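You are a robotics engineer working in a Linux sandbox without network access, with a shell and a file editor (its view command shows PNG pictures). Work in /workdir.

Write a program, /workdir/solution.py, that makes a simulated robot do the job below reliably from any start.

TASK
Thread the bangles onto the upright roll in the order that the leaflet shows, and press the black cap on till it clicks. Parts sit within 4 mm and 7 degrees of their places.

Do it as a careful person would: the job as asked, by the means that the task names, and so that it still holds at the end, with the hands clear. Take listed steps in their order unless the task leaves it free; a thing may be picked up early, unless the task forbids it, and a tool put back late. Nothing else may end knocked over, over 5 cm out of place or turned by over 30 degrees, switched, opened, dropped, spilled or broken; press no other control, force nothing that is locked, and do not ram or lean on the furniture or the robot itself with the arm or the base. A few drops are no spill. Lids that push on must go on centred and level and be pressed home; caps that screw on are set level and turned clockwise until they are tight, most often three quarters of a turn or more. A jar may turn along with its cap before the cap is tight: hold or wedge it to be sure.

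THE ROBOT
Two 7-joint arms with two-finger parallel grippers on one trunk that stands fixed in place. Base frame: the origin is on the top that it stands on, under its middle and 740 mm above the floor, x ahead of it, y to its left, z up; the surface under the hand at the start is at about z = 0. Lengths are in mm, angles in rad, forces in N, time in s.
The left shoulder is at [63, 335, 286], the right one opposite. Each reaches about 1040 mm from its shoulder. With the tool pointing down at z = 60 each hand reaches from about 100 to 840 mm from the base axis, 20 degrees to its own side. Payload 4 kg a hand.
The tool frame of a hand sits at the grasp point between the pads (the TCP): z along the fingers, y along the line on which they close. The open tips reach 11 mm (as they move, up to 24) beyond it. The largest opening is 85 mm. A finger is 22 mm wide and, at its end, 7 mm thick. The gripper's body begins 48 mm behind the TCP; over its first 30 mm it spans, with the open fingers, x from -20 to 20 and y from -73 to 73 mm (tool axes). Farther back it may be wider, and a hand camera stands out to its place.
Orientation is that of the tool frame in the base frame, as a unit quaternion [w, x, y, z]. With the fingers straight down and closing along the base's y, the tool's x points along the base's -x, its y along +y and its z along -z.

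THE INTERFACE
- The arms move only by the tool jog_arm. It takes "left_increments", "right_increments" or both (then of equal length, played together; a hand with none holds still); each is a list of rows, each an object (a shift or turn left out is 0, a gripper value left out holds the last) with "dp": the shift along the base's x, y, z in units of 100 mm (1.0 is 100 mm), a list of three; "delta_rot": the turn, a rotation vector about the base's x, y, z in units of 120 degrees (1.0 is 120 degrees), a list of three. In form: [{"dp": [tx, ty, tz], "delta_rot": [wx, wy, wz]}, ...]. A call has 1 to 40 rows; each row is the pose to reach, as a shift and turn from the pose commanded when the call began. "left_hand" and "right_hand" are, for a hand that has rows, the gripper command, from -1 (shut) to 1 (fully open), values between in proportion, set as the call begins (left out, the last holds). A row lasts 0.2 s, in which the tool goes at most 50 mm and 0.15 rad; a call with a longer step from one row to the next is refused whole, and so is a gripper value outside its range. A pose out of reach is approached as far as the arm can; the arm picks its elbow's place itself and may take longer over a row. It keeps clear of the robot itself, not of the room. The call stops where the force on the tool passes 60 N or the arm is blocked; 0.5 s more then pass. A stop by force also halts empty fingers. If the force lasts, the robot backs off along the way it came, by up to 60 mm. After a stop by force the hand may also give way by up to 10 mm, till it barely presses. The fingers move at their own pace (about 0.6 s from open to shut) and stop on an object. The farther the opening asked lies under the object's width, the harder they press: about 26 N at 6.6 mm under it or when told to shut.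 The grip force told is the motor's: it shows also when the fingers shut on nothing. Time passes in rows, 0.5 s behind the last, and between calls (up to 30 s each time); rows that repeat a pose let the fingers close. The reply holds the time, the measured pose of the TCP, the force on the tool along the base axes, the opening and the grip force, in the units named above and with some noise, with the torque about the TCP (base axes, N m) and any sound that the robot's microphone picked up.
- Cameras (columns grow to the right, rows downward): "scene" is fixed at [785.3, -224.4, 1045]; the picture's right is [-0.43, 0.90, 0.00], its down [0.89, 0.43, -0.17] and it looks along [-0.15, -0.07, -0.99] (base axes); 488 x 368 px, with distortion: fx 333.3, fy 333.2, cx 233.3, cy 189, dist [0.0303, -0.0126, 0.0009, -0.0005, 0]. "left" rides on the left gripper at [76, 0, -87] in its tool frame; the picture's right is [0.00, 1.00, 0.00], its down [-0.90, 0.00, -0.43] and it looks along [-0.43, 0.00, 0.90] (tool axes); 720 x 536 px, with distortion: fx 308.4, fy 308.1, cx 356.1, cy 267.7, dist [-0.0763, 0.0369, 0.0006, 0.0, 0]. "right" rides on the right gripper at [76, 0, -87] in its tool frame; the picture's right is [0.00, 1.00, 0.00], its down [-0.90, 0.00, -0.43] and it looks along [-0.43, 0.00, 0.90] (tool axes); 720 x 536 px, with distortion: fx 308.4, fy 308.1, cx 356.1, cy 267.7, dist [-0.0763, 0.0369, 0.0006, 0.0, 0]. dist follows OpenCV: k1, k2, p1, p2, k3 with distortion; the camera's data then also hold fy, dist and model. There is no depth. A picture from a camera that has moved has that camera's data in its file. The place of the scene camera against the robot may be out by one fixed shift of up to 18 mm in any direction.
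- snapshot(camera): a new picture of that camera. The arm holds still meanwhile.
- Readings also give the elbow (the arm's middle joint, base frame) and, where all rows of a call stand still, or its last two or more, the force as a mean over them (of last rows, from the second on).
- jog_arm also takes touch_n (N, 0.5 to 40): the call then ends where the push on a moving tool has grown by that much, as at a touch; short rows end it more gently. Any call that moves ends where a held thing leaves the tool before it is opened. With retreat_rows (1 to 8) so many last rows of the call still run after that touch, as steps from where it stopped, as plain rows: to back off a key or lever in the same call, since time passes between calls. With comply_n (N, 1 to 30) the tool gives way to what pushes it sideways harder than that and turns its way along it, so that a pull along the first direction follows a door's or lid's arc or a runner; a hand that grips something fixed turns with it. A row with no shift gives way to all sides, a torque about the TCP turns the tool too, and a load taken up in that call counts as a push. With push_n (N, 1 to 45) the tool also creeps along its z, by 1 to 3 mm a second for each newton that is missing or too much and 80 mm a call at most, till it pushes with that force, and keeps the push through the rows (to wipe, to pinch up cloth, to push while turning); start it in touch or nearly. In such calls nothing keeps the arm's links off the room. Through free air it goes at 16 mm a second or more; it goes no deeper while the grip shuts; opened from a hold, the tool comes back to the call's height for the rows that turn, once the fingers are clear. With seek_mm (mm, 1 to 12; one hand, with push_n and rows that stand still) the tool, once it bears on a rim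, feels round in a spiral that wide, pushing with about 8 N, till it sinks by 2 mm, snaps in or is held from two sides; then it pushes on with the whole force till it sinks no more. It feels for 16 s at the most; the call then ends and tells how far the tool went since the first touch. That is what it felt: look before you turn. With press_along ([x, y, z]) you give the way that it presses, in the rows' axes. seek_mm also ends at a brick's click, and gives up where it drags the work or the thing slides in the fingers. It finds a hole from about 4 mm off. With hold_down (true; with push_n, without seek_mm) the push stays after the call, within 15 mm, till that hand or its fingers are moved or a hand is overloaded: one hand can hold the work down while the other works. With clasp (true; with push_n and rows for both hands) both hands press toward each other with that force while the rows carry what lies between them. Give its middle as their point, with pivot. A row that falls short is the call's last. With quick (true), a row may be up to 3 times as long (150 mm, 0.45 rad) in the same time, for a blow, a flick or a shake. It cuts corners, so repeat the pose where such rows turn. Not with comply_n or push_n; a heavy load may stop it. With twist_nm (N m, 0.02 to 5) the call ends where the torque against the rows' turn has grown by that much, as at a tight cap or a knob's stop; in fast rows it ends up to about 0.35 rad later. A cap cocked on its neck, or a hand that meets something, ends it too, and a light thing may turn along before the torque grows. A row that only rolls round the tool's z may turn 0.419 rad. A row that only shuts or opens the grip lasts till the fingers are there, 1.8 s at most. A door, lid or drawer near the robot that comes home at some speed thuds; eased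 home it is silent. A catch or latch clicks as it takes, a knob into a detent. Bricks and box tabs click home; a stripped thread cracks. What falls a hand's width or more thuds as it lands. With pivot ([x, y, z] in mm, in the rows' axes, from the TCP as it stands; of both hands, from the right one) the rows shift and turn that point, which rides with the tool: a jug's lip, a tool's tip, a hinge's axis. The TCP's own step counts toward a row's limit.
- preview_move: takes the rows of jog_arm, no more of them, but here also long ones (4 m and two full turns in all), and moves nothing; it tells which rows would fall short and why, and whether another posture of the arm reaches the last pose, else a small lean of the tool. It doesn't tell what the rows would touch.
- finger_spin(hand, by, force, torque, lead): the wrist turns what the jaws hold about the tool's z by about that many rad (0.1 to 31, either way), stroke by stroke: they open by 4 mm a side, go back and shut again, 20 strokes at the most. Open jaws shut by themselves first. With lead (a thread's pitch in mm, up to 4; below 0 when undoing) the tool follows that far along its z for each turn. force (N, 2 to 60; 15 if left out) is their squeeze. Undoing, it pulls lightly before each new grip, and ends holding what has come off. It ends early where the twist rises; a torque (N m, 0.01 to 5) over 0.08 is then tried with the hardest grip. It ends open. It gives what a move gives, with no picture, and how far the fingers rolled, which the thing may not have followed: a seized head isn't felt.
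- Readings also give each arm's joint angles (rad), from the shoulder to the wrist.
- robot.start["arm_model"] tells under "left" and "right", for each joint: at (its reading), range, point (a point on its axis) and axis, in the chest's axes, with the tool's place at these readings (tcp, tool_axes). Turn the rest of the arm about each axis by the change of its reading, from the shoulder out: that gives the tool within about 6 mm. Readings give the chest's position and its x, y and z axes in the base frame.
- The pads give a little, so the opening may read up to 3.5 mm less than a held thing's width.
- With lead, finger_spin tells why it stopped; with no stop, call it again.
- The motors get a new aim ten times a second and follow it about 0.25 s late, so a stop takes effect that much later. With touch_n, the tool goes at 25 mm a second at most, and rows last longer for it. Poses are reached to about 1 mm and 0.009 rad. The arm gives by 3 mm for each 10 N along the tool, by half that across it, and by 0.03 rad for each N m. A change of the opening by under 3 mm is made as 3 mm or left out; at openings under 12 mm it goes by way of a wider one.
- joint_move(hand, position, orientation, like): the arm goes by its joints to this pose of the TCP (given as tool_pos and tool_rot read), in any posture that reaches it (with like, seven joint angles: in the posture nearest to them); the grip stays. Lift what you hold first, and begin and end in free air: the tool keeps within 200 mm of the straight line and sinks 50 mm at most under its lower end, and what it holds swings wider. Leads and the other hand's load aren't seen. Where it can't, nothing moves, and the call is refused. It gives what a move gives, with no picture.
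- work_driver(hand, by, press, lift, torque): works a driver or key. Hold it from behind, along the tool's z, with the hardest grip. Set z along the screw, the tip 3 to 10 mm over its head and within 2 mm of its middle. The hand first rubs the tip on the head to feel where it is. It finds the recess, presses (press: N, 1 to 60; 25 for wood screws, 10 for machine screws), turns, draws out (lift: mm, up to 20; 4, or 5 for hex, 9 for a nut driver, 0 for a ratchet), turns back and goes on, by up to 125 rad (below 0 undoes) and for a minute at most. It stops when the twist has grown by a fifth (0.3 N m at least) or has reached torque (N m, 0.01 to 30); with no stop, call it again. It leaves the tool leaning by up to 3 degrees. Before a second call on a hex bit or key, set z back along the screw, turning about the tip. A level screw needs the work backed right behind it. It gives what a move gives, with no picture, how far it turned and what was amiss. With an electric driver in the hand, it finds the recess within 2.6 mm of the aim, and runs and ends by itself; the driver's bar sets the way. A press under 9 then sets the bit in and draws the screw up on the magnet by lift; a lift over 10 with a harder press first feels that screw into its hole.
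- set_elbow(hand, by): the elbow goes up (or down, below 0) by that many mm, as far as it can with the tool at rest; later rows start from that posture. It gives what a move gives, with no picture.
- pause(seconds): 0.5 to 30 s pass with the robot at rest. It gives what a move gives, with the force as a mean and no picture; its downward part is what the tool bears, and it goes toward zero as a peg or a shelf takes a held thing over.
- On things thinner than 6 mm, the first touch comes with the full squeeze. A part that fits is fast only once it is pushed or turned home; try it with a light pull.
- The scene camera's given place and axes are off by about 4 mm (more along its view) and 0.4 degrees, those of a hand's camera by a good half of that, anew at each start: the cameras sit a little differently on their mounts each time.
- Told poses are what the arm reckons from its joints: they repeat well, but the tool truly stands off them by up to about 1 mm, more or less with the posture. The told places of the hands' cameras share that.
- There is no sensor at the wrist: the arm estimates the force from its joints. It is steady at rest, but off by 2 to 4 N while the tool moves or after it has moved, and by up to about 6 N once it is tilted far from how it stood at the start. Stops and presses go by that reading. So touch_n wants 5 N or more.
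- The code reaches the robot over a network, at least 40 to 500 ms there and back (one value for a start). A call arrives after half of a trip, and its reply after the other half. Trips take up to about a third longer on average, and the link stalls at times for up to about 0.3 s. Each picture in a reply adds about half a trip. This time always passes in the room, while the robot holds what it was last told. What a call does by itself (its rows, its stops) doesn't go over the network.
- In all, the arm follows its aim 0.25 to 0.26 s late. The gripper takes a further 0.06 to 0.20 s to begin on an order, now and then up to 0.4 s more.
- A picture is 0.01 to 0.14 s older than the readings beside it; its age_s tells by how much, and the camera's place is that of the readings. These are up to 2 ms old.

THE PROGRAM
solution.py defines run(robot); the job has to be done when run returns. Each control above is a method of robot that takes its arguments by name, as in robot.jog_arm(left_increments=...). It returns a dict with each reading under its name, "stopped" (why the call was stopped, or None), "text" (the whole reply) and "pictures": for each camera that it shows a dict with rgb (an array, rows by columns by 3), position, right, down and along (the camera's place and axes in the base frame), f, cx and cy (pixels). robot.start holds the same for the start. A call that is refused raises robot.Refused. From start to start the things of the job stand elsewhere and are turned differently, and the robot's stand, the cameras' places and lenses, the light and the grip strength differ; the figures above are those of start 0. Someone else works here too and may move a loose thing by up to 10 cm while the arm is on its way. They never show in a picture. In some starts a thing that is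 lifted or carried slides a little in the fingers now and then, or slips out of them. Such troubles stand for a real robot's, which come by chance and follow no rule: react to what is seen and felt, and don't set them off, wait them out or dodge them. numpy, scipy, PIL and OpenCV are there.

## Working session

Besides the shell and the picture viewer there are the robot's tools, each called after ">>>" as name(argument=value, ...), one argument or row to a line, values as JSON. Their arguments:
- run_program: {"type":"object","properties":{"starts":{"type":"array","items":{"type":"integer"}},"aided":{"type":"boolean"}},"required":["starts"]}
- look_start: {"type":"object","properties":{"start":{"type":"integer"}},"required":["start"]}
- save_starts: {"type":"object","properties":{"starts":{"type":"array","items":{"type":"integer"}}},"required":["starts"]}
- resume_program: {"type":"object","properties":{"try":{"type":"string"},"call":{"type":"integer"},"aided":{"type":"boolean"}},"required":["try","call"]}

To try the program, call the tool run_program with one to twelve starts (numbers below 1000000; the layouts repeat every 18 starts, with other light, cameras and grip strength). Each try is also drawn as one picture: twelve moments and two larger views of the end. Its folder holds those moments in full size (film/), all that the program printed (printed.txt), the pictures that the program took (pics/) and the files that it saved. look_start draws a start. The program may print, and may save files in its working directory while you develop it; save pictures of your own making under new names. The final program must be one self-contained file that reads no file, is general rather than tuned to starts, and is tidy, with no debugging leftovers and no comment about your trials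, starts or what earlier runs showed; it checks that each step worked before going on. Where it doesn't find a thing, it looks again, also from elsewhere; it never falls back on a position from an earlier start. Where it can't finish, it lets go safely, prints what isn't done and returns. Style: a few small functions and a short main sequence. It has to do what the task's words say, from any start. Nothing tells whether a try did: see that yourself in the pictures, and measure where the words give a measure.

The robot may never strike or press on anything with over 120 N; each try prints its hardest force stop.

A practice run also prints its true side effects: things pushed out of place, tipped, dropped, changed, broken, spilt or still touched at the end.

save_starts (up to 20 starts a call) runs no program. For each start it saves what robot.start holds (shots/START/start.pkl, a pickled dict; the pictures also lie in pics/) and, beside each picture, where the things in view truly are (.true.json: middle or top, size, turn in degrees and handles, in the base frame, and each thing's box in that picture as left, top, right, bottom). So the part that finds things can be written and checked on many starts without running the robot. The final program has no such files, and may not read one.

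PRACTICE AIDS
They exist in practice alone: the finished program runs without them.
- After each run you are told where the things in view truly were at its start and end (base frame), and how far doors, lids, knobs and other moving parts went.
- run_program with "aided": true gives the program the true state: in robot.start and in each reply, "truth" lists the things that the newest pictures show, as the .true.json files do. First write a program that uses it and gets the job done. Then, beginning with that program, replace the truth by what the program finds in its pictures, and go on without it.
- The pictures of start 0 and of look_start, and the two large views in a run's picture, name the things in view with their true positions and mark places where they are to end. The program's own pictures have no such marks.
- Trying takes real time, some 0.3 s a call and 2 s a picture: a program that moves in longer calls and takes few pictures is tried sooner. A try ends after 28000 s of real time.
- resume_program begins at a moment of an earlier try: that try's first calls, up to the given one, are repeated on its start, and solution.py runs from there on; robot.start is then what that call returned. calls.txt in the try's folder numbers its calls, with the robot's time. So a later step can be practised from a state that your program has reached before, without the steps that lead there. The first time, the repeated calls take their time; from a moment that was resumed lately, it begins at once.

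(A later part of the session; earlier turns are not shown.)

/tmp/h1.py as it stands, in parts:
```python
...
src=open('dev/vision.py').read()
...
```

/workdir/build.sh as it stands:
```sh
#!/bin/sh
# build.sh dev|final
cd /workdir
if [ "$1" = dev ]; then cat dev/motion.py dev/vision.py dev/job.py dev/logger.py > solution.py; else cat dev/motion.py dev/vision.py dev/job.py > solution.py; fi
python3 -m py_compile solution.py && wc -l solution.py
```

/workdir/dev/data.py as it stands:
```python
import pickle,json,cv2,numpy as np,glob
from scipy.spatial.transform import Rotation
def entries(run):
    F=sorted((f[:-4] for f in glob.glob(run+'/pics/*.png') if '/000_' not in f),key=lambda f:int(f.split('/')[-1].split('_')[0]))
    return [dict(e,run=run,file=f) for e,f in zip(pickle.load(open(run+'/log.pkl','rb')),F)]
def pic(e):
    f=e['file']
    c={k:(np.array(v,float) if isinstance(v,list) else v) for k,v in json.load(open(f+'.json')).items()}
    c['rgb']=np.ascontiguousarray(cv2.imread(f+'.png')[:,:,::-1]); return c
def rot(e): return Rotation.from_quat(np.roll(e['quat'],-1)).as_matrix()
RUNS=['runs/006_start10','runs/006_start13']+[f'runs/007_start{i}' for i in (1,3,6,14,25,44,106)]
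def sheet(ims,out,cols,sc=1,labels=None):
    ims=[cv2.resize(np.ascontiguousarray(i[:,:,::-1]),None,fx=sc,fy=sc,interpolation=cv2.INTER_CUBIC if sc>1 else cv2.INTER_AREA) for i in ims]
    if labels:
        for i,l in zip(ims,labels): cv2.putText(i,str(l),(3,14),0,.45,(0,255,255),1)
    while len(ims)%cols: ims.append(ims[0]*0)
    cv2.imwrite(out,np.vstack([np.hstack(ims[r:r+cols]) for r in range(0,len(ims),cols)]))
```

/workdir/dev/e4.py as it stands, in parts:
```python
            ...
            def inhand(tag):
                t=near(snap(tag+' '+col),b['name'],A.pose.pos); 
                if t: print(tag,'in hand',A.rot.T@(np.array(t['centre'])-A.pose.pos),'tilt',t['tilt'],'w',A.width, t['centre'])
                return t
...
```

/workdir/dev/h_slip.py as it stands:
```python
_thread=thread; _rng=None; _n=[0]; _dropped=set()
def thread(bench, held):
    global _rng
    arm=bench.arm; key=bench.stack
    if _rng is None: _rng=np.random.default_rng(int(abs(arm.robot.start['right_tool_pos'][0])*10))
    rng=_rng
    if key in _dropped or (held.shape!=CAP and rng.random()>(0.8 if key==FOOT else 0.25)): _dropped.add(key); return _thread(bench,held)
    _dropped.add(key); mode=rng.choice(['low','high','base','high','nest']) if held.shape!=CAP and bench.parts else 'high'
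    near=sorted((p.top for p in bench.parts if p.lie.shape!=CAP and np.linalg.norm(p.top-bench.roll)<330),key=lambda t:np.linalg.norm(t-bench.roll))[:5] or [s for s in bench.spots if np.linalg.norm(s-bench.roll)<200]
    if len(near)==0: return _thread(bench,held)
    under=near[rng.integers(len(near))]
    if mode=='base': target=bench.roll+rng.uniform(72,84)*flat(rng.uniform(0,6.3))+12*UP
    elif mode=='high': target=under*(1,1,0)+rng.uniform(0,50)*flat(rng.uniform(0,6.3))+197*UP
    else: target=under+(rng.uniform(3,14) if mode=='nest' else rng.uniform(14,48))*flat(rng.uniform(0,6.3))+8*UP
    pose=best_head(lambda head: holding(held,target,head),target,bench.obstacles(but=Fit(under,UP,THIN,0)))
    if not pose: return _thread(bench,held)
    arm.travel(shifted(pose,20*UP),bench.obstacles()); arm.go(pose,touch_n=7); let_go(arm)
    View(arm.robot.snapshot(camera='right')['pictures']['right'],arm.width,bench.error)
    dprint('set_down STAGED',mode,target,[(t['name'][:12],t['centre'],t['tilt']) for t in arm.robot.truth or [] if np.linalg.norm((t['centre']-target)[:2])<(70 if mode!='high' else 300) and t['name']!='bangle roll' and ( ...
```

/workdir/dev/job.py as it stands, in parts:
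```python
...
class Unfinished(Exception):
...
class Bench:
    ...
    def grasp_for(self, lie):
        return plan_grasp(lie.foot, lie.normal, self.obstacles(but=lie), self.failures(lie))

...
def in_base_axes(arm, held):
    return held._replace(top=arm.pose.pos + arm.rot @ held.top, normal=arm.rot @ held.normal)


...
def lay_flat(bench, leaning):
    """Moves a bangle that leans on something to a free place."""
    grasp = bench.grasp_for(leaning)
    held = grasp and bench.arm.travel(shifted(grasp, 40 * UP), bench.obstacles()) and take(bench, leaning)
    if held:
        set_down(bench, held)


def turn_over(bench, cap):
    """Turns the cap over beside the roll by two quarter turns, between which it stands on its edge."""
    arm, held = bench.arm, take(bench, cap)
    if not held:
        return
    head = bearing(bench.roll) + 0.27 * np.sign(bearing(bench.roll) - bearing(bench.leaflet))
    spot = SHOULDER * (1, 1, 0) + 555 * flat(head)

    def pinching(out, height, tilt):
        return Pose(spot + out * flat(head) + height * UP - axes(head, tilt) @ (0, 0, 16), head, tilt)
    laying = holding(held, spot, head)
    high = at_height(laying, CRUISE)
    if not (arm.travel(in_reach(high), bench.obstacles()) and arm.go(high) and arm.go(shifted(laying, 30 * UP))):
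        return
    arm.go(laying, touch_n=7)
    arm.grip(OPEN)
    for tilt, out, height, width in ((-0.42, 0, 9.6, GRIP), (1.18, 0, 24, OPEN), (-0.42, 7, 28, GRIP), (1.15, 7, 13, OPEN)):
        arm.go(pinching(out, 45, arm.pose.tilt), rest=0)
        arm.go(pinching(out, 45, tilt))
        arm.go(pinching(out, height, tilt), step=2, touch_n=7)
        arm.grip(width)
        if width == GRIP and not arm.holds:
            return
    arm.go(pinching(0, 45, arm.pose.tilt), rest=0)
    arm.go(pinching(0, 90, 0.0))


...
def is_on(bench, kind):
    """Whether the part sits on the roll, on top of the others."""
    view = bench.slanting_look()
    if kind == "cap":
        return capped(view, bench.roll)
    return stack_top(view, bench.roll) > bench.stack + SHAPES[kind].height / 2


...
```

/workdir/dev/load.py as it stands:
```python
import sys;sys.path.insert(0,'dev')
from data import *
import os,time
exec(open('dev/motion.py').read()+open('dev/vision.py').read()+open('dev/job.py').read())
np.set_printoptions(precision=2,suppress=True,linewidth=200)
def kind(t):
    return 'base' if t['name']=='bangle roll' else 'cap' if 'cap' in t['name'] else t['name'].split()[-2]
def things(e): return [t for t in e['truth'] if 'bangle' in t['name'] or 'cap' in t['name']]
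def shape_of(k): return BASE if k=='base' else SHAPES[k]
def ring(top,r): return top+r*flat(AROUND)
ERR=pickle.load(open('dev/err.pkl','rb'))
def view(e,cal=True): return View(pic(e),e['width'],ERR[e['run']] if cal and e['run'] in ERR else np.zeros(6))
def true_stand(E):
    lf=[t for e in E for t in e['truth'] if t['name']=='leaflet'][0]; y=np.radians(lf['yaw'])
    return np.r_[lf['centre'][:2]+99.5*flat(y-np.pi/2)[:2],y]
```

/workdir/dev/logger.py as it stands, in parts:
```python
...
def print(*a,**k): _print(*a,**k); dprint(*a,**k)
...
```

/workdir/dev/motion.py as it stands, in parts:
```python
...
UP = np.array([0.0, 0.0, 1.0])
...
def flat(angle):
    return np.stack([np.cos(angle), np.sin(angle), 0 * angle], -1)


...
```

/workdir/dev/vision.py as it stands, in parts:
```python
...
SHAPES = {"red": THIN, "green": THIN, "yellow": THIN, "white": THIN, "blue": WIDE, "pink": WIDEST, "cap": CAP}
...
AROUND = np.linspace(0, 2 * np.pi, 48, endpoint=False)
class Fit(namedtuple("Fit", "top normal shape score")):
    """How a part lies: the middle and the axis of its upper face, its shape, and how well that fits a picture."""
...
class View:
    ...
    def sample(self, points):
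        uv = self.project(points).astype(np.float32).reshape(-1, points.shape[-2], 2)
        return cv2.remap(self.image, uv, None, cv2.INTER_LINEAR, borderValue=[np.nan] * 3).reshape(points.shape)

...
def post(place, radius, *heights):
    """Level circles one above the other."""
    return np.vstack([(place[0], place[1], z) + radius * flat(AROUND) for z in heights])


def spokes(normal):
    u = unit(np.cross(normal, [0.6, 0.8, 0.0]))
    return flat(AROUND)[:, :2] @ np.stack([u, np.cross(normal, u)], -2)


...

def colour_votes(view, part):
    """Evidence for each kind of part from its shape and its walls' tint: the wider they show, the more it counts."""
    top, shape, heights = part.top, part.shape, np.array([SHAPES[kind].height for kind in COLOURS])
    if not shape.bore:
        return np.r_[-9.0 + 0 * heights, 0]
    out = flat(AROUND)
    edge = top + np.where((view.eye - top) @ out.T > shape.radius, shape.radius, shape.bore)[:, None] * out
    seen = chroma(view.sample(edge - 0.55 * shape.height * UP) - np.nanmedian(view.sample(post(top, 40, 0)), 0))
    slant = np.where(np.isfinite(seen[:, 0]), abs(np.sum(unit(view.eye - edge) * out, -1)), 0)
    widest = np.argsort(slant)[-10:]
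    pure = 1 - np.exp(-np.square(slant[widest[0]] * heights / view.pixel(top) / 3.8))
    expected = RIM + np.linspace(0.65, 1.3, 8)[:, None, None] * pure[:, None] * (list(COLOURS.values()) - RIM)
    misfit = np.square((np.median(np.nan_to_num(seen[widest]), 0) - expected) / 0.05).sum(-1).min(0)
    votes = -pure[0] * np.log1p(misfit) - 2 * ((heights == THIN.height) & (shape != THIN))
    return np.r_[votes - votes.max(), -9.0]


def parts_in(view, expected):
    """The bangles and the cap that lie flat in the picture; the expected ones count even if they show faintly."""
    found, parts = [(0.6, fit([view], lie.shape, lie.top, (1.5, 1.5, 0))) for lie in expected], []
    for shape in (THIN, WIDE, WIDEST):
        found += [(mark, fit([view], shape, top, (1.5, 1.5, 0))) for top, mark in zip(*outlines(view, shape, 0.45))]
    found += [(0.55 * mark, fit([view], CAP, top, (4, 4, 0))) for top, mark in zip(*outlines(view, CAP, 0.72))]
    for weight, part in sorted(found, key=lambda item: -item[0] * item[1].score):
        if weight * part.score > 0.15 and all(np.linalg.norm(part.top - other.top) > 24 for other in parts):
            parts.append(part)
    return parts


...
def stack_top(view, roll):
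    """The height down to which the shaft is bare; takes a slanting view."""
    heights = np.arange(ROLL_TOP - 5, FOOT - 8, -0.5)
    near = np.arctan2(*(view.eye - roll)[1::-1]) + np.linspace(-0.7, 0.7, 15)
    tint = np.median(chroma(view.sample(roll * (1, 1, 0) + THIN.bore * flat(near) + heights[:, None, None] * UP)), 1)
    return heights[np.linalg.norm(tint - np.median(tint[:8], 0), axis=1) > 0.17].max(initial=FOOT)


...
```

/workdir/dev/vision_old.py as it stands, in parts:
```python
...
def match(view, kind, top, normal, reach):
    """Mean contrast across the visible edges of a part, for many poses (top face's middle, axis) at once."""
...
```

```bash
cd /workdir && cat /tmp/h1.py; echo ------; cat /tmp/h2.py; echo -----; cat dev/rep.py; ls runs 2>/dev/null | tail -20; ls
```

```text
exec(open('dev/load.py').read())
import glob,re
src=open('dev/vision.py').read()
exec(src[src.index('def colour_votes('):src.index('def parts_in')].replace('post(top, 40, 0)','post(top, RAD, 0)'))
out=[]
for run in sorted(glob.glob('runs/009_*')+glob.glob('runs/010_*')+glob.glob('runs/016_*'))[int(sys.argv[1])::2]:
    if not os.path.exists(run+'/dev.txt'): continue
    txt=open(run+'/dev.txt').read(); F={int(m[1]):(np.fromstring(m[2],sep=' '),np.fromstring(m[3],sep=' ')/100,float(m[4])) for m in re.finditer(r'#(\d+) PIC \d+ thread.*\nin_hand -> Fit\(\[(.*?)\] n\[(.*?)\] s(.*?)\)',txt)}
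    for e in entries(run):
        if e['n'] in F and e['kind']!='cap':
            top,n,s=F[e['n']]; R=rot(e); top=e['pos']+R@top; n=unit(R@n); v=View(pic(e),e['width'],e['error']); bare=View(pic(e),np.inf,e['error'])
            T=[t for t in things(e) if np.linalg.norm(t['centre']-top)<30] if e['truth'] else []
            RAD=90; vo=colour_votes(v,Fit(top,n,SHAPES[e['kind']],s))
            o=flat(AROUND); edge = top + np.where((v.eye - top) @ o.T > 28, 28, 25)[:, None] * o
            out.append(dict(run=run,n=e['n'],kind=e['kind'],true=[kind(t) for t in T],votes=vo,s=s,top=F[e['n']][0],nn=F[e['n']][1],tilt=np.degrees(np.arctan2(R[2,0],-R[2,2]))))
pickle.dump(out,open(f'/tmp/hand{sys.argv[1]}.pkl','wb'))
------
exec(open('dev/load.py').read())
O=pickle.load(open('/tmp/hand0.pkl','rb'))+pickle.load(open('/tmp/hand1.pkl','rb')); K=list(SHAPES)
good=[o for o in O if o['true']==[o['kind']]]
print(len(O),len(good),'score',np.percentile([o['s'] for o in good],[0,1,5,50]))
for k in K[:-1]:
    V=np.array([o['votes'] for o in good if o['kind']==k]); i=K.index(k); print(k,len(V),'own',np.sort(V[:,i])[:4],'margin',np.sort(V[:,i]-np.delete(V,i,1).max(1))[[0,1,2,3,len(V)//2]])
for o in O:
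    if o not in [] and o['true']!=[o['kind']] and o['true']: print(o['run'],o['n'],o['kind'],o['true'],o['votes'],o['s'])
-----
import sys,re,glob
for d in sorted(glob.glob(f'runs/{sys.argv[1]}_*'),key=lambda d:int(d.split('start')[1].split('_')[0])):
    L=open(d+'/dev.txt').read().split('\n'); ev=[]; cur=''
    for i,l in enumerate(L):
        if l.startswith('====='): cur=l[6:]
        m=None
        if '!!' in l:
            t=l.split('!!')[1]
            if 'left the tool' in t: m='SLIP'
            elif 'heard' in t: m=re.search(r'heard: \w+',t)[0][7:]
            elif 'changed by as much' in t: m='touch@'+l.split(']')[0].split()[-1]
            else: m=t[:70]
        elif re.match(r'(pick|in_hand) -> None|(lower|is_on) -> False|set_down|find_roll|lay_flat|turn_over',l): m='STAGED-'+l.split()[2] if 'STAGED' in l else l.split()[0]+'!'
        elif l.startswith(('Not done','Traceback')) or 'Error' in l: m=l[:150]
        if m: ev.append(f'{i+1}:{cur}:{m}')
    print(d[5:],'Done' if any(l.startswith('Done') for l in L) else 'FAIL',' '.join(ev))
010_start6
011_start0
011_start15
011_start2
011_start9
012_start117
012_start200
012_start34
013_start34
014_start34
015_start17
015_start21
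015_start41
015_start49
016_start23
016_start28
016_start49
016_start56
016_start69
016_start72
__pycache__
build.sh
dev
pics
runs
shots
solution.py
start0
v
```

```bash
cd /workdir && cat > /tmp/h3.py <<'E'
exec(open('dev/load.py').read())
O=pickle.load(open('/tmp/hand0.pkl','rb'))+pickle.load(open('/tmp/hand1.pkl','rb')); K=list(SHAPES)
for o in O:
    i=K.index(o['kind'])
    if o['votes'][i]<-0.05 or not np.isfinite(o['votes']).all(): print(o['run'],o['n'],o['kind'],o['true'],np.round(o['votes'],1),o['s'],o['top'],o['nn'],round(o['tilt']))
E
OMP_NUM_THREADS=1 python3 /tmp/h3.py; cat dev/load.py
```

```text
runs/010_start25 80 green ['green'] [-5.1 -4.9 -5.6  0.  -4.  -4.1 -9. ] 0.41 [-3.8  0.3 15.5] [ 0.51 -0.01 -0.86] 20
runs/010_start44 148 red ['red'] [-1.7 -3.3 -3.4 -1.7 -2.6  0.  -9. ] 0.52 [-5.1  0.3 17. ] [ 0.54 -0.01 -0.84] 30
runs/016_start49 159 white ['blue'] [-5.6 -5.7 -6.2 -3.8  0.  -4.8 -9. ] 0.36 [-15.1  -0.    6.3] [-0.21 -0.01 -0.98] -15
runs/009_start7 63 green ['green'] [-2.1 -0.9 -1.9  0.  -1.7 -1.9 -9. ] 0.49 [-4.5  0.5 16.3] [ 0.59 -0.02 -0.81] 33
runs/010_start14 206 green ['green'] [-2.1 -0.3 -1.7  0.  -1.5 -1.7 -9. ] 0.52 [-5.9  0.5 15.9] [ 0.46 -0.02 -0.89] 24
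runs/010_start3 173 red [] [-1.5 -2.4 -2.7  0.  -1.6 -0.2 -9. ] 0.48 [-2.6 -0.3 14.4] [ 0.2   0.01 -0.98] 6
runs/016_start28 67 green ['green'] [-1.5 -0.1 -1.2  0.  -1.4 -1.6 -9. ] 0.47 [-5.8 -0.3 18.2] [ 0.64  0.01 -0.77] 41
runs/016_start28 422 yellow ['yellow', 'red'] [-1.2 -0.9 -1.2  0.  -1.6 -1.  -9. ] 0.44 [ 5.8 -0.2  2.7] [-0.35  0.01 -0.94] -10
runs/016_start56 61 red ['red'] [-1.1 -2.6 -2.7 -0.8 -2.   0.  -9. ] 0.47 [-6.   0.7 16.9] [ 0.43  0.01 -0.9 ] 21
import sys;sys.path.insert(0,'dev')
from data import *
import os,time
exec(open('dev/motion.py').read()+open('dev/vision.py').read()+open('dev/job.py').read())
np.set_printoptions(precision=2,suppress=True,linewidth=200)
def kind(t):
    return 'base' if t['name']=='bangle roll' else 'cap' if 'cap' in t['name'] else t['name'].split()[-2]
def things(e): return [t for t in e['truth'] if 'bangle' in t['name'] or 'cap' in t['name']]
def shape_of(k): return BASE if k=='base' else SHAPES[k]
def ring(top,r): return top+r*flat(AROUND)
ERR=pickle.load(open('dev/err.pkl','rb'))
def view(e,cal=True): return View(pic(e),e['width'],ERR[e['run']] if cal and e['run'] in ERR else np.zeros(6))
def true_stand(E):
    lf=[t for e in E for t in e['truth'] if t['name']=='leaflet'][0]; y=np.radians(lf['yaw'])
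    return np.r_[lf['centre'][:2]+99.5*flat(y-np.pi/2)[:2],y]
```

```bash
cd /workdir && cat > /tmp/h4.py <<'E'
exec(open('dev/load.py').read())
ims=[]
for run,n in (('runs/010_start25',80),('runs/010_start44',148),('runs/009_start7',63),('runs/016_start49',159)):
    e=[e for e in entries(run) if e['n']==n][0]
    im=pic(e)['rgb'][180:480,210:510]; ims.append(cv2.resize(im,None,fx=1.5,fy=1.5,interpolation=cv2.INTER_CUBIC))
cv2.imwrite('v/inhand.png',np.vstack([np.hstack(ims[:2]),np.hstack(ims[2:])])[...,::-1])
E
OMP_NUM_THREADS=1 python3 /tmp/h4.py
```

```text
(no output)
```

View /workdir/v/inhand.png

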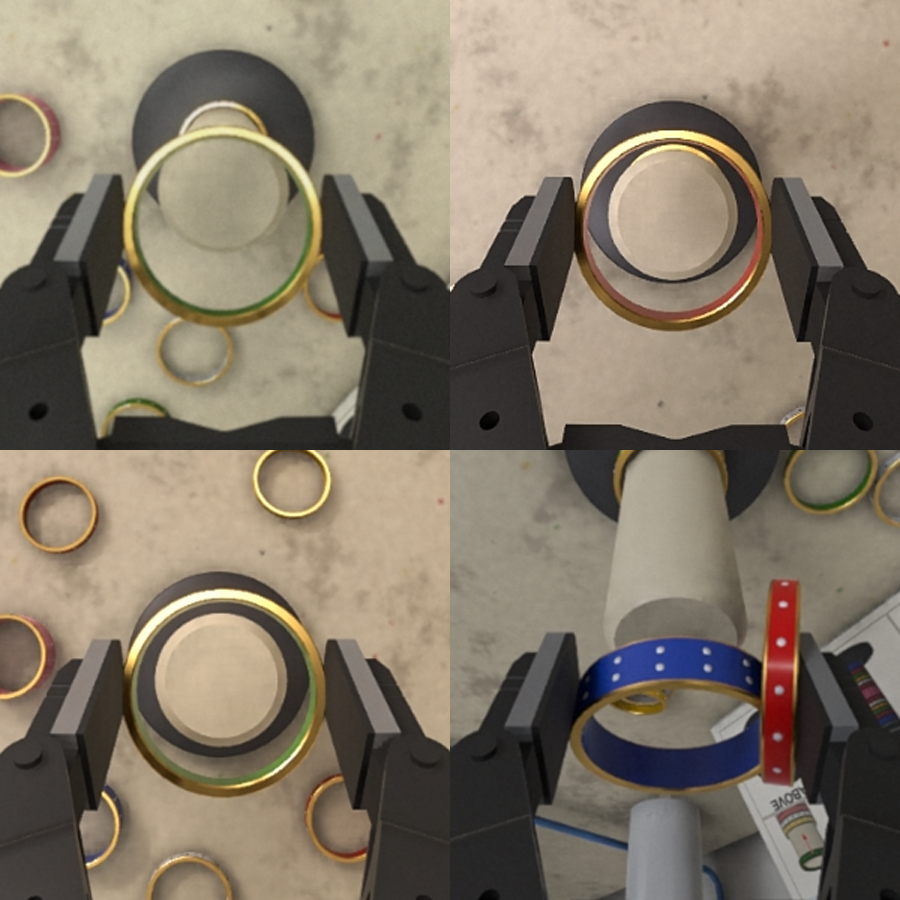

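```bash
cd /workdir && python3 - <<'E'
import re
p='dev/vision.py'; s=open(p).read()
s=s.replace('''def colour_votes(view, part):
    """Evidence for each kind of part from its shape and its walls' tint: the wider they show, the more it counts."""''','''def colour_votes(view, part, beside=40):
    """Evidence for each kind from a part's shape and its walls' tint against the table beside it; wide walls count most."""''')
s=s.replace('''    out = flat(AROUND)
    edge = top + np.where''','''    out = spokes(part.normal)
    edge = top + np.where''')
s=s.replace("view.sample(edge - 0.55 * shape.height * UP) - np.nanmedian(view.sample(post(top, 40, 0)), 0))","view.sample(edge - 0.55 * shape.height * part.normal) - np.nanmedian(view.sample(post(top, beside, 0)), 0))")
open(p,'w').write(s)
s=open('/tmp/h1.py').read()
s=s.replace("exec(src[src.index('def colour_votes('):src.index('def parts_in')].replace('post(top, 40, 0)','post(top, RAD, 0)'))\n","").replace("Fit(top,n,SHAPES[e['kind']],s))","Fit(top,n,SHAPES[e['kind']],s),90)").replace("s=s,top","s=s,w=e['width'],top")
open('/tmp/h1.py','w').write(s)
E
export OMP_NUM_THREADS=1; (python3 /tmp/h1.py 0 & python3 /tmp/h1.py 1; wait); python3 /tmp/h2.py; python3 /tmp/h3.py; python3 - <<'E'
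import pickle,numpy as np,glob,re
O=pickle.load(open('/tmp/hand0.pkl','rb'))+pickle.load(open('/tmp/hand1.pkl','rb'))
w=np.sort([o['w'] for o in O]); print(w[:6],w[-8:])
W=[e['width'] for f in glob.glob('/workdir/runs/01[0-6]_*/log.pkl') for e in pickle.load(open(f,'rb')) if e.get('kind')=='cap' and e['tag'].startswith('thread')]
print(np.sort(W))
E
```

```text
282 268 score [0.36 0.39 0.41 0.48]
red 82 own [-1.31 -0.02  0.    0.  ] margin [-1.31 -0.02  1.9   2.86  3.94]
green 44 own [-4.42 -0.7  -0.47 -0.02] margin [-4.42 -0.7  -0.47 -0.02  4.07]
yellow 42 own [0. 0. 0. 0.] margin [1.41 1.55 2.86 3.83 4.49]
white 39 own [0. 0. 0. 0.] margin [2.99 3.01 3.2  3.22 3.47]
blue 41 own [0. 0. 0. 0.] margin [2.31 2.37 3.66 4.24 4.94]
pink 20 own [0. 0. 0. 0.] margin [4.31 4.31 4.42 4.44 4.61]
runs/016_start49 157 white ['blue'] [-6.2  -6.27 -6.75 -4.6   0.   -5.42 -9.  ] 0.38
runs/016_start49 159 white ['blue'] [-5.64 -5.76 -6.24 -3.86  0.   -4.78 -9.  ] 0.36
runs/016_start28 412 yellow ['yellow', 'red'] [-4.83 -4.05  0.   -4.82 -5.54 -5.16 -9.  ] 0.47
runs/016_start28 417 yellow ['yellow', 'red'] [-4.22 -3.43  0.   -4.17 -4.95 -4.54 -9.  ] 0.46
runs/016_start28 422 yellow ['yellow', 'red'] [-6.43 -5.78  0.   -6.49 -6.97 -6.71 -9.  ] 0.44
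runs/016_start28 427 yellow ['yellow', 'red'] [-6.54 -5.96  0.   -6.62 -7.08 -6.82 -9.  ] 0.35
runs/016_start28 429 yellow ['yellow', 'red'] [-3.31 -2.74  0.   -3.38 -3.77 -3.56 -9.  ] 0.39
runs/016_start28 431 yellow ['yellow', 'red'] [-4.02 -3.49  0.   -4.11 -4.52 -4.29 -9.  ] 0.38
runs/016_start28 436 yellow ['yellow', 'red'] [-5.17 -4.4   0.   -5.19 -5.86 -5.5  -9.  ] 0.33
runs/016_start28 441 yellow ['yellow', 'red'] [-5.9  -5.17  0.   -5.94 -6.53 -6.21 -9.  ] 0.33
runs/010_start25 76 green ['green'] [-4.8 -4.4 -5.1  0.  -3.8 -4.  -9. ] 0.4 [-4.9  0.5 14.8] [ 0.34  0.05 -0.94] 33
runs/010_start44 148 red ['red'] [-1.3 -3.1 -3.2 -1.9 -2.6  0.  -9. ] 0.52 [-5.1  0.3 17. ] [ 0.54 -0.01 -0.84] 30
runs/016_start49 157 white ['blue'] [-6.2 -6.3 -6.7 -4.6  0.  -5.4 -9. ] 0.38 [-16.6   0.3   6.1] [-0.26  0.01 -0.97] 0
runs/016_start49 159 white ['blue'] [-5.6 -5.8 -6.2 -3.9  0.  -4.8 -9. ] 0.36 [-15.1  -0.    6.3] [-0.21 -0.01 -0.98] -15
runs/009_start7 67 green ['green'] [-2.1 -0.7 -1.8  0.  -1.6 -1.8 -9. ] 0.47 [-5.5  0.3 15.8] [ 0.55 -0.03 -0.84] 36
runs/016_start28 63 green ['green'] [-1.7 -0.5 -1.5  0.  -1.4 -1.7 -9. ] 0.48 [-6.1 -0.6 18.2] [ 0.65  0.01 -0.76] 39
[54.7 54.7 54.7 54.7 54.7 54.7] [56.1 56.1 56.1 56.1 56.1 56.1 56.1 56.2]
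[55.4 55.4 55.6 55.6 55.7 55.9 55.9 56.  56.  56.  56.  56. ]
```

```bash
cd /workdir && python3 - <<'E'
import glob,re,numpy as np
H=dict(red=8,green=8,yellow=8,white=8,blue=14,pink=20)
E=[]
for f in sorted(glob.glob('runs/0*/dev.txt')):
    st=20;k=None;last=None
    for l in open(f):
        if l.startswith('====='): k=l.split()[1]
        m=re.match(r'stack_top -> ([\d.]+)',l)
        if m: last=float(m[1])
        if l.startswith('is_on -> True') and k in H and last is not None:
            E.append((last-st-H[k],f[5:-8],k,st,'on')); st+=H[k]; last=None
        if l.startswith('is_on -> False') and k in H and last is not None:
            E.append((last-st,f[5:-8],k,st,'off')); last=None
e=np.array([x[0] for x in E]); print(len(e),np.percentile(e,[0,1,5,50,95,99,100]))
for x in E:
    if abs(x[0])>2.6: print(x)
E
```

```text
360 [-21.5    -3.705  -2.     -0.5     1.      5.91  122.   ]
(-3.0, '008_start0', 'blue', 134, 'on')
(-4.5, '015_start21', 'blue', 20, 'off')
(-4.0, '015_start41', 'blue', 20, 'off')
(122.0, '015_start49', 'blue', 20, 'on')
(114.0, '015_start49', 'red', 34, 'on')
(106.0, '015_start49', 'green', 42, 'on')
(-21.5, '015_start49', 'yellow', 50, 'off')
(-13.5, '015_start49', 'yellow', 50, 'off')
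(5.5, '016_start49', 'white', 58, 'on')
(6.5, '016_start49', 'red', 66, 'on')
(5.0, '016_start49', 'pink', 74, 'on')
(5.0, '016_start49', 'red', 94, 'on')
(-3.0, '016_start49', 'white', 102, 'on')
(-3.0, '016_start49', 'yellow', 110, 'off')
(-3.0, '016_start49', 'green', 118, 'on')
(-3.5, '016_start49', 'red', 126, 'on')
```

```bash
cd /workdir && python3 - <<'E'
p='dev/vision.py'; s=open(p).read()
s=s.replace('''def parts_in(view, expected):''','''def looks_other(view, held, kind):
    """Whether a held part plainly has another colour; a pale tint tells nothing, as it may be shade or glare."""
    votes = dict(zip(SHAPES, colour_votes(view, held, beside=90)))
    return any(vote > votes[kind] + 3 for other, vote in votes.items() if other != "white")


def parts_in(view, expected):''')
open(p,'w').write(s)
p='dev/job.py'; s=open(p).read()
s=s.replace('''    """Moves a bangle that leans on something to a free place."""
    grasp = bench.grasp_for(leaning)
''','''    """Moves a bangle that rests on something to a free place, gripping it high so as to leave what is under it."""
    leaning = leaning._replace(top=leaning.top + 2.5 * UP)
    grasp = bench.grasp_for(leaning)
''')
s=s.replace('''def thread(bench, held):''','''def thread(bench, held, kind):''')
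s=s.replace('''        if not held:
            return
        sought =''','''        if not held or looks_other(view, in_base_axes(arm, held), kind):
            return
        sought =''')
s=s.replace("            thread(bench, held)\n","            thread(bench, held, kind)\n")
s=s.replace('''    return stack_top(view, bench.roll) > bench.stack + SHAPES[kind].height / 2
''','''    rise = stack_top(view, bench.roll) - bench.stack
    if rise > SHAPES[kind].height + 4:
        raise Unfinished(f"the stack is too high after the {kind} bangle")
    return rise > SHAPES[kind].height / 2
''')
open(p,'w').write(s)
p='dev/h_slip.py'; s=open(p).read()
s=s.replace("def thread(bench, held):","def thread(bench, held, kind):").replace("_thread(bench,held)","_thread(bench,held,kind)")
open(p,'w').write(s)
E
./build.sh dev && cat dev/h_slip.py >> solution.py && python3 -m py_compile solution.py
```

```text
958 solution.py
```

>>> run_program(
  starts=[23,49,31],
  aided=true,
)

```text
start 23: the program ran to its end; ended at 751 s after 337 calls; force stops 0; side effects: none; picture: runs/017_start23/film.png
truly, at the start (base frame, mm): bangle roll middle [602.0, -418.0, 81.0], turned 133.0 degrees; wide blue bangle middle [494.0, -215.0, 7.0], turned -155.0 degrees; red bangle middle [806.0, -455.0, 4.0], turned -76.0 degrees; green bangle middle [741.0, -361.0, 4.0], turned 94.0 degrees; yellow bangle middle [399.0, -436.0, 4.0], turned -44.0 degrees; white bangle middle [382.0, -349.0, 4.0], turned 139.0 degrees; red bangle middle [629.0, -643.0, 4.0], turned -58.0 degrees; wide pink bangle middle [577.0, -156.0, 10.0], turned 166.0 degrees; red bangle middle [553.0, -539.0, 4.0], turned -28.0 degrees; white bangle middle [310.0, -222.0, 4.0], turned 119.0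 degrees; yellow bangle middle [854.0, -571.0, 4.0], turned -99.0 degrees; green bangle middle [457.0, -112.0, 4.0], turned 57.0 degrees; red bangle middle [512.0, -326.0, 4.0], turned 41.0 degrees; wide blue bangle middle [936.0, -458.0, 7.0], turned -100.0 degrees; black roll cap middle [731.0, -535.0, 7.0], turned -126.0 degrees; leaflet middle [350.0, -646.0, 133.0], turned 131.0 degrees
truly, at the end (base frame, mm): bangle roll middle [602.0, -418.0, 81.0], turned 133.0 degrees; wide blue bangle middle [602.0, -417.0, 27.0], turned -175.0 degrees; red bangle middle [602.0, -418.0, 97.0], turned -75.0 degrees; green bangle middle [556.0, -538.0, 12.0], turned 147.0 degrees; yellow bangle middle [602.0, -419.0, 54.0], turned -37.0 degrees; white bangle middle [602.0, -417.0, 105.0], turned 134.0 degrees; red bangle middle [602.0, -417.0, 69.0], turned -42.0 degrees; wide pink bangle middle [602.0, -418.0, 83.0], turned 137.0 degrees; red bangle middle [551.0, -546.0, 4.0], turned -30.0 degrees; white bangle middle [601.0, -417.0, 62.0], turned 88.0 degrees; yellow bangle middle [601.0, -417.0, 113.0], turned -90.0 degrees; green bangle middle [601.0, -419.0, 46.0], turned 21.0 degrees; red bangle middle [602.0, -419.0, 38.0], turned 26.0 degrees; wide blue bangle middle [572.0, -329.0, 7.0], turned 161.0 degrees; black roll cap middle [731.0, -535.0, 7.0], turned -126.0 degrees; leaflet middle [350.0, -646.0, 133.0], turned 131.0 degrees
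truly, parts that move: air knob turns from 0 (shut) to 90 (open) degrees: 0 at the start, 0 to 0 on the way, 0 at the end
Not done: no green part within reach was found. Still to go on: green, red, blue, cap.

start 49: the program ran to its end; ended at 1163 s after 576 calls; force stops 0; side effects: bangle on the floor; picture: runs/017_start49/film.png
truly, at the start (base frame, mm): bangle roll middle [569.0, -391.0, 81.0], turned 142.0 degrees; wide blue bangle middle [464.0, -288.0, 7.0], turned -154.0 degrees; red bangle middle [744.0, -446.0, 4.0], turned -133.0 degrees; green bangle middle [849.0, -526.0, 4.0], turned 14.0 degrees; yellow bangle middle [637.0, -189.0, 4.0], turned -12.0 degrees; white bangle middle [344.0, -342.0, 4.0], turned -157.0 degrees; red bangle middle [620.0, -612.0, 4.0], turned 95.0 degrees; wide pink bangle middle [699.0, -334.0, 10.0], turned -21.0 degrees; red bangle middle [702.0, -686.0, 4.0], turned -133.0 degrees; white bangle middle [526.0, -540.0, 4.0], turned 4.0 degrees; yellow bangle middle [748.0, -614.0, 4.0], turned 125.0 degrees; green bangle middle [417.0, -415.0, 4.0], turned -138.0 degrees; red bangle middle [478.0, -87.0, 4.0], turned -128.0 degrees; wide blue bangle middle [617.0, -770.0, 7.0], turned 49.0 degrees; black roll cap middle [694.0, -544.0, 7.0], turned -17.0 degrees; yellow hose plug middle [413.0, 14.0, 7.0], turned -135.0 degrees
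truly, at the end (base frame, mm): 
truly, parts that move: air knob turns from 0 (shut) to 90 (open) degrees: 0 at the start, 0 to 0 on the way, 0 at the end
Not done: no green part within reach was found. Still to go on: green, red, blue, cap.

start 31: the program ran to its end; ended at 805 s after 395 calls; force stops 0; side effects: none; picture: runs/017_start31/film.png
truly, at the start (base frame, mm): bangle roll middle [569.0, -392.0, 81.0], turned 142.0 degrees; wide blue bangle middle [464.0, -289.0, 7.0], turned -154.0 degrees; red bangle middle [744.0, -447.0, 4.0], turned -133.0 degrees; green bangle middle [848.0, -528.0, 4.0], turned 13.0 degrees; yellow bangle middle [637.0, -190.0, 4.0], turned -12.0 degrees; white bangle middle [344.0, -343.0, 4.0], turned -157.0 degrees; red bangle middle [619.0, -613.0, 4.0], turned 95.0 degrees; wide pink bangle middle [699.0, -335.0, 10.0], turned -21.0 degrees; red bangle middle [701.0, -687.0, 4.0], turned -133.0 degrees; white bangle middle [525.0, -541.0, 4.0], turned 4.0 degrees; yellow bangle middle [747.0, -615.0, 4.0], turned 125.0 degrees; green bangle middle [417.0, -416.0, 4.0], turned -138.0 degrees; red bangle middle [478.0, -88.0, 4.0], turned -128.0 degrees; wide blue bangle middle [616.0, -771.0, 7.0], turned 49.0 degrees; black roll cap middle [693.0, -545.0, 7.0], turned -17.0 degrees; leaflet middle [357.0, -611.0, 133.0], turned 138.0 degrees
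truly, at the end (base frame, mm): bangle roll middle [569.0, -392.0, 81.0], turned 142.0 degrees; wide blue bangle middle [569.0, -391.0, 27.0], turned -168.0 degrees; red bangle middle [570.0, -392.0, 97.0], turned -130.0 degrees; green bangle middle [570.0, -391.0, 46.0], turned 27.0 degrees; yellow bangle middle [570.0, -391.0, 113.0], turned -86.0 degrees; white bangle middle [569.0, -391.0, 105.0], turned -56.0 degrees; red bangle middle [568.0, -391.0, 38.0], turned 119.0 degrees; wide pink bangle middle [570.0, -392.0, 83.0], turned -27.0 degrees; red bangle middle [569.0, -393.0, 69.0], turned -106.0 degrees; white bangle middle [568.0, -392.0, 62.0], turned 24.0 degrees; yellow bangle middle [569.0, -391.0, 54.0], turned 138.0 degrees; green bangle middle [570.0, -392.0, 121.0], turned -130.0 degrees; red bangle middle [569.0, -392.0, 129.0], turned -166.0 degrees; wide blue bangle middle [570.0, -392.0, 140.0], turned 6.0 degrees; black roll cap middle [569.0, -392.0, 160.0], turned -5.0 degrees; leaflet middle [357.0, -611.0, 133.0], turned 138.0 degrees
truly, parts that move: air knob turns from 0 (shut) to 90 (open) degrees: 0 at the start, 0 to 0 on the way, 0 at the end
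Done: the bangles are on in the leaflet's order, and the cap has clicked.
```

```bash
cd /workdir && python3 dev/rep.py 017; tail -45 runs/017_start31/dev.txt | cut -c1-220
```

```text
017_start23 FAIL 56:blue:STAGED-base 63:blue:is_on! 434:green:STAGED-nest 441:green:is_on! 455:green:SLIP 458:green:pick! 475:green:touch@30. 481:green:set_down! 482:green:lay_flat! 485:green:pick! 502:green:touch@30.4 508:green:set_down! 509:green:lay_flat! 512:green:pick! 529:green:touch@30.9 535:green:set_down! 536:green:lay_flat! 539:green:pick! 605:green:pick! 658:green:Not done: no green part within reach was found. Still to go on: green, red, blue, cap.
017_start31 Done 56:blue:STAGED-low 63:blue:is_on! 186:yellow:thud 189:yellow:STAGED-high 196:yellow:is_on! 318:pink:touch@22.9 324:pink:set_down! 325:pink:lay_flat! 328:pink:pick! 419:white:STAGED-low 426:white:is_on! 453:white:set_down! 454:white:lay_flat! 457:white:pick! 513:white:pick! 527:white:pick! 544:white:touch@23.8 550:white:set_down! 551:white:lay_flat! 554:white:pick! 750:cap:touch@175. 766:cap:snap
017_start49 FAIL 56:blue:STAGED-nest 63:blue:is_on! 119:red:STAGED-low 126:red:is_on! 175:green:pick! 193:green:thud 196:green:STAGED-low 203:green:is_on! 226:green:find_roll! 264:yellow:thud 267:yellow:STAGED-high 274:yellow:is_on! 367:red:set_down! 368:red:lay_flat! 371:red:pick! 542:white:pick! 608:white:pick! 683:white:set_down! 684:white:lay_flat! 687:white:pick! 743:yellow:STAGED-nest 750:yellow:is_on! 816:yellow:pick! 882:yellow:pick! 903:yellow:touch@22.6 909:yellow:set_down! 910:yellow:lay_flat! 913:yellow:pick! 1014:green:pick! 1080:green:pick! 1133:green:Not done: no green part within reach was found. Still to go on: green, red, blue, cap.
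note_roll -> True roll [ 569.7 -392.3] err [ 0.7 -0.3]
note -> [cap[ 693. -547.]m11.0] 
  #373 jog_a t768.2 [ 693.  -546.3  215.5] F [-0.7 -0.3  0.6] w 69.2
  #374 jog_a t775.2 [ 692.7 -546.9   61. ] F [-1.3  1.7  3.8] w 69.2
  #375 PIC 112 hover pick put_on
note_roll -> False roll [ 569.7 -392.3] err [ 0.7 -0.3]
note -> [cap[ 693. -547.]m11.0] 
upturned_near -> None err [-0.4 -2.3 -1. ] tilt 0
  #376 jog_a t776.6 [ 692.9 -547.6   60.6] F [0.4 1.8 2.2] w 69.2
  #377 jog_a t779.0 [ 692.4 -547.6   22.2] F [-0.5  1.7  3.1] w 69.2
  #378 jog_a t780.2 [ 692.5 -547.6   22.5] F [-0.5  1.3  3.1] w 55.9
pick -> Fit([-0.  -0.4 10.5] n[  -0.1    0.4 -100. ] s0.59) 
  #379 jog_a t783.6 [ 568.8 -392.7  213.4] F [-1.2  0.3  1.6] w 55.9
  #380 PIC 113 thread thread put_on
in_hand -> Fit([1.  0.6 9.5] n[   0.3   -2.6 -100. ] s0.67) true mid [ 0.1 -0.6 15.4] tilt 1 err [0.9 1.4 1.1]
note_roll -> True roll [ 569.2 -393.7] err [ 0.2 -1.7]
  #381 jog_a t785.1 [ 568.8 -392.6  190.2] F [0.2 1.7 0.5] w 55.9
  #382 jog_a t786.7 [ 568.8 -392.7  175. ] F [-0.7  1.3  4.2] w 55.9 !! stopped in row 2 (right hand): the force on the tool changed by as much as was asked; the commanded pose now lies on the row's lin
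  #383 PIC 114 lower thread thread
note_roll -> True roll [ 569.2 -393.7] err [ 0.2 -1.7]
lower -> True 
  #384 jog_a t788.2 [ 568.8 -392.7  174.9] F [-0.6  1.4  3.6] w 68.9
  #385 jog_a t789.4 [ 568.4 -392.8  215.3] F [0.7 2.2 0.3] w 68.9
  #386 jog_a t791.7 [ 639.6 -421.2  214.8] F [-1.8  2.8  1.9] w 68.9
  #387 PIC 115 slanting_look is_on put_on
note_roll -> True roll [ 569.3 -393.4] err [ 0.3 -1.4]
note -> [] 
note_roll -> True roll [ 569.3 -393.4] err [ 0.3 -1.4]
is_on -> True 
put_on -> None 
  #388 jog_a t794.7 [ 568.9 -393.8  214.8] F [-1.3  3.  -0.1] w 0.0
  #389 PIC 116 press_cap run run
note_roll -> True roll [ 569.4 -393.5] err [ 0.4 -1.5]
  #390 jog_a t797.1 [ 569.5 -392.9  190.3] F [-2.8  3.3  4.4] w 0.0 !! heard: snap stopped in row 1 (right hand): the force on the tool changed by as much as was asked; the commanded pose now lies on the row's lin
  #391 jog_a t798.3 [ 569.2 -393.6  229.9] F [-0.5  1.2  0. ] w 0.0
  #392 jog_a t799.5 [ 569.2 -393.5  229.7] F [-1.6  2.4  1.8] w 68.9
  #393 jog_a t801.8 [ 639.1 -421.4  215.1] F [-2.3  4.   0.7] w 68.9
  #394 PIC 117 slanting_look is_on press_cap
note_roll -> True roll [ 569.3 -393.3] err [ 0.3 -1.3]
note -> [] 
note_roll -> True roll [ 569.3 -393.3] err [ 0.3 -1.3]
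is_on -> True 
press_cap -> None 
Done: the bangles are on in the leaflet's order, and the cap has clicked.
  #395 jog_a t805.0 [ 499.7 -369.8  329.6] F [ 0.6  1.  -2. ] w 68.9
```

```bash
cd /workdir && for d in runs/*/; do f=$d/dev.txt; [ -f $f ] || continue; grep -q "snap " $f || continue; echo "== $d"; awk '/PIC .* press_cap/{p=1} p&&/jog_a/{print; n++} /slanting_look is_on press_cap/{p=0}' $f | head -n -3 | sed -E 's/ +#[0-9]+ jog_a t[0-9.]+ \[ *[-0-9.]+ +[-0-9.]+ +([-0-9.]+) *\] F \[ *[-0-9.]+ +[-0-9.]+ +([-0-9.]+) *\] w [0-9.]+/z\1 F\2/; s/stopped in row.*/T/; s/!! //; s/heard: //' | tr '\n' '|'; echo; done 2>/dev/null | paste - - | cut -c1-200; ls runs/017_start31
```

```text
== runs/007_start106/	
== runs/015_start41/	
== runs/017_start31/	z190.3 F4.4 snap T|
calls.txt
dev.txt
film
film.png
log.pkl
pics
printed.txt
solution.py
```

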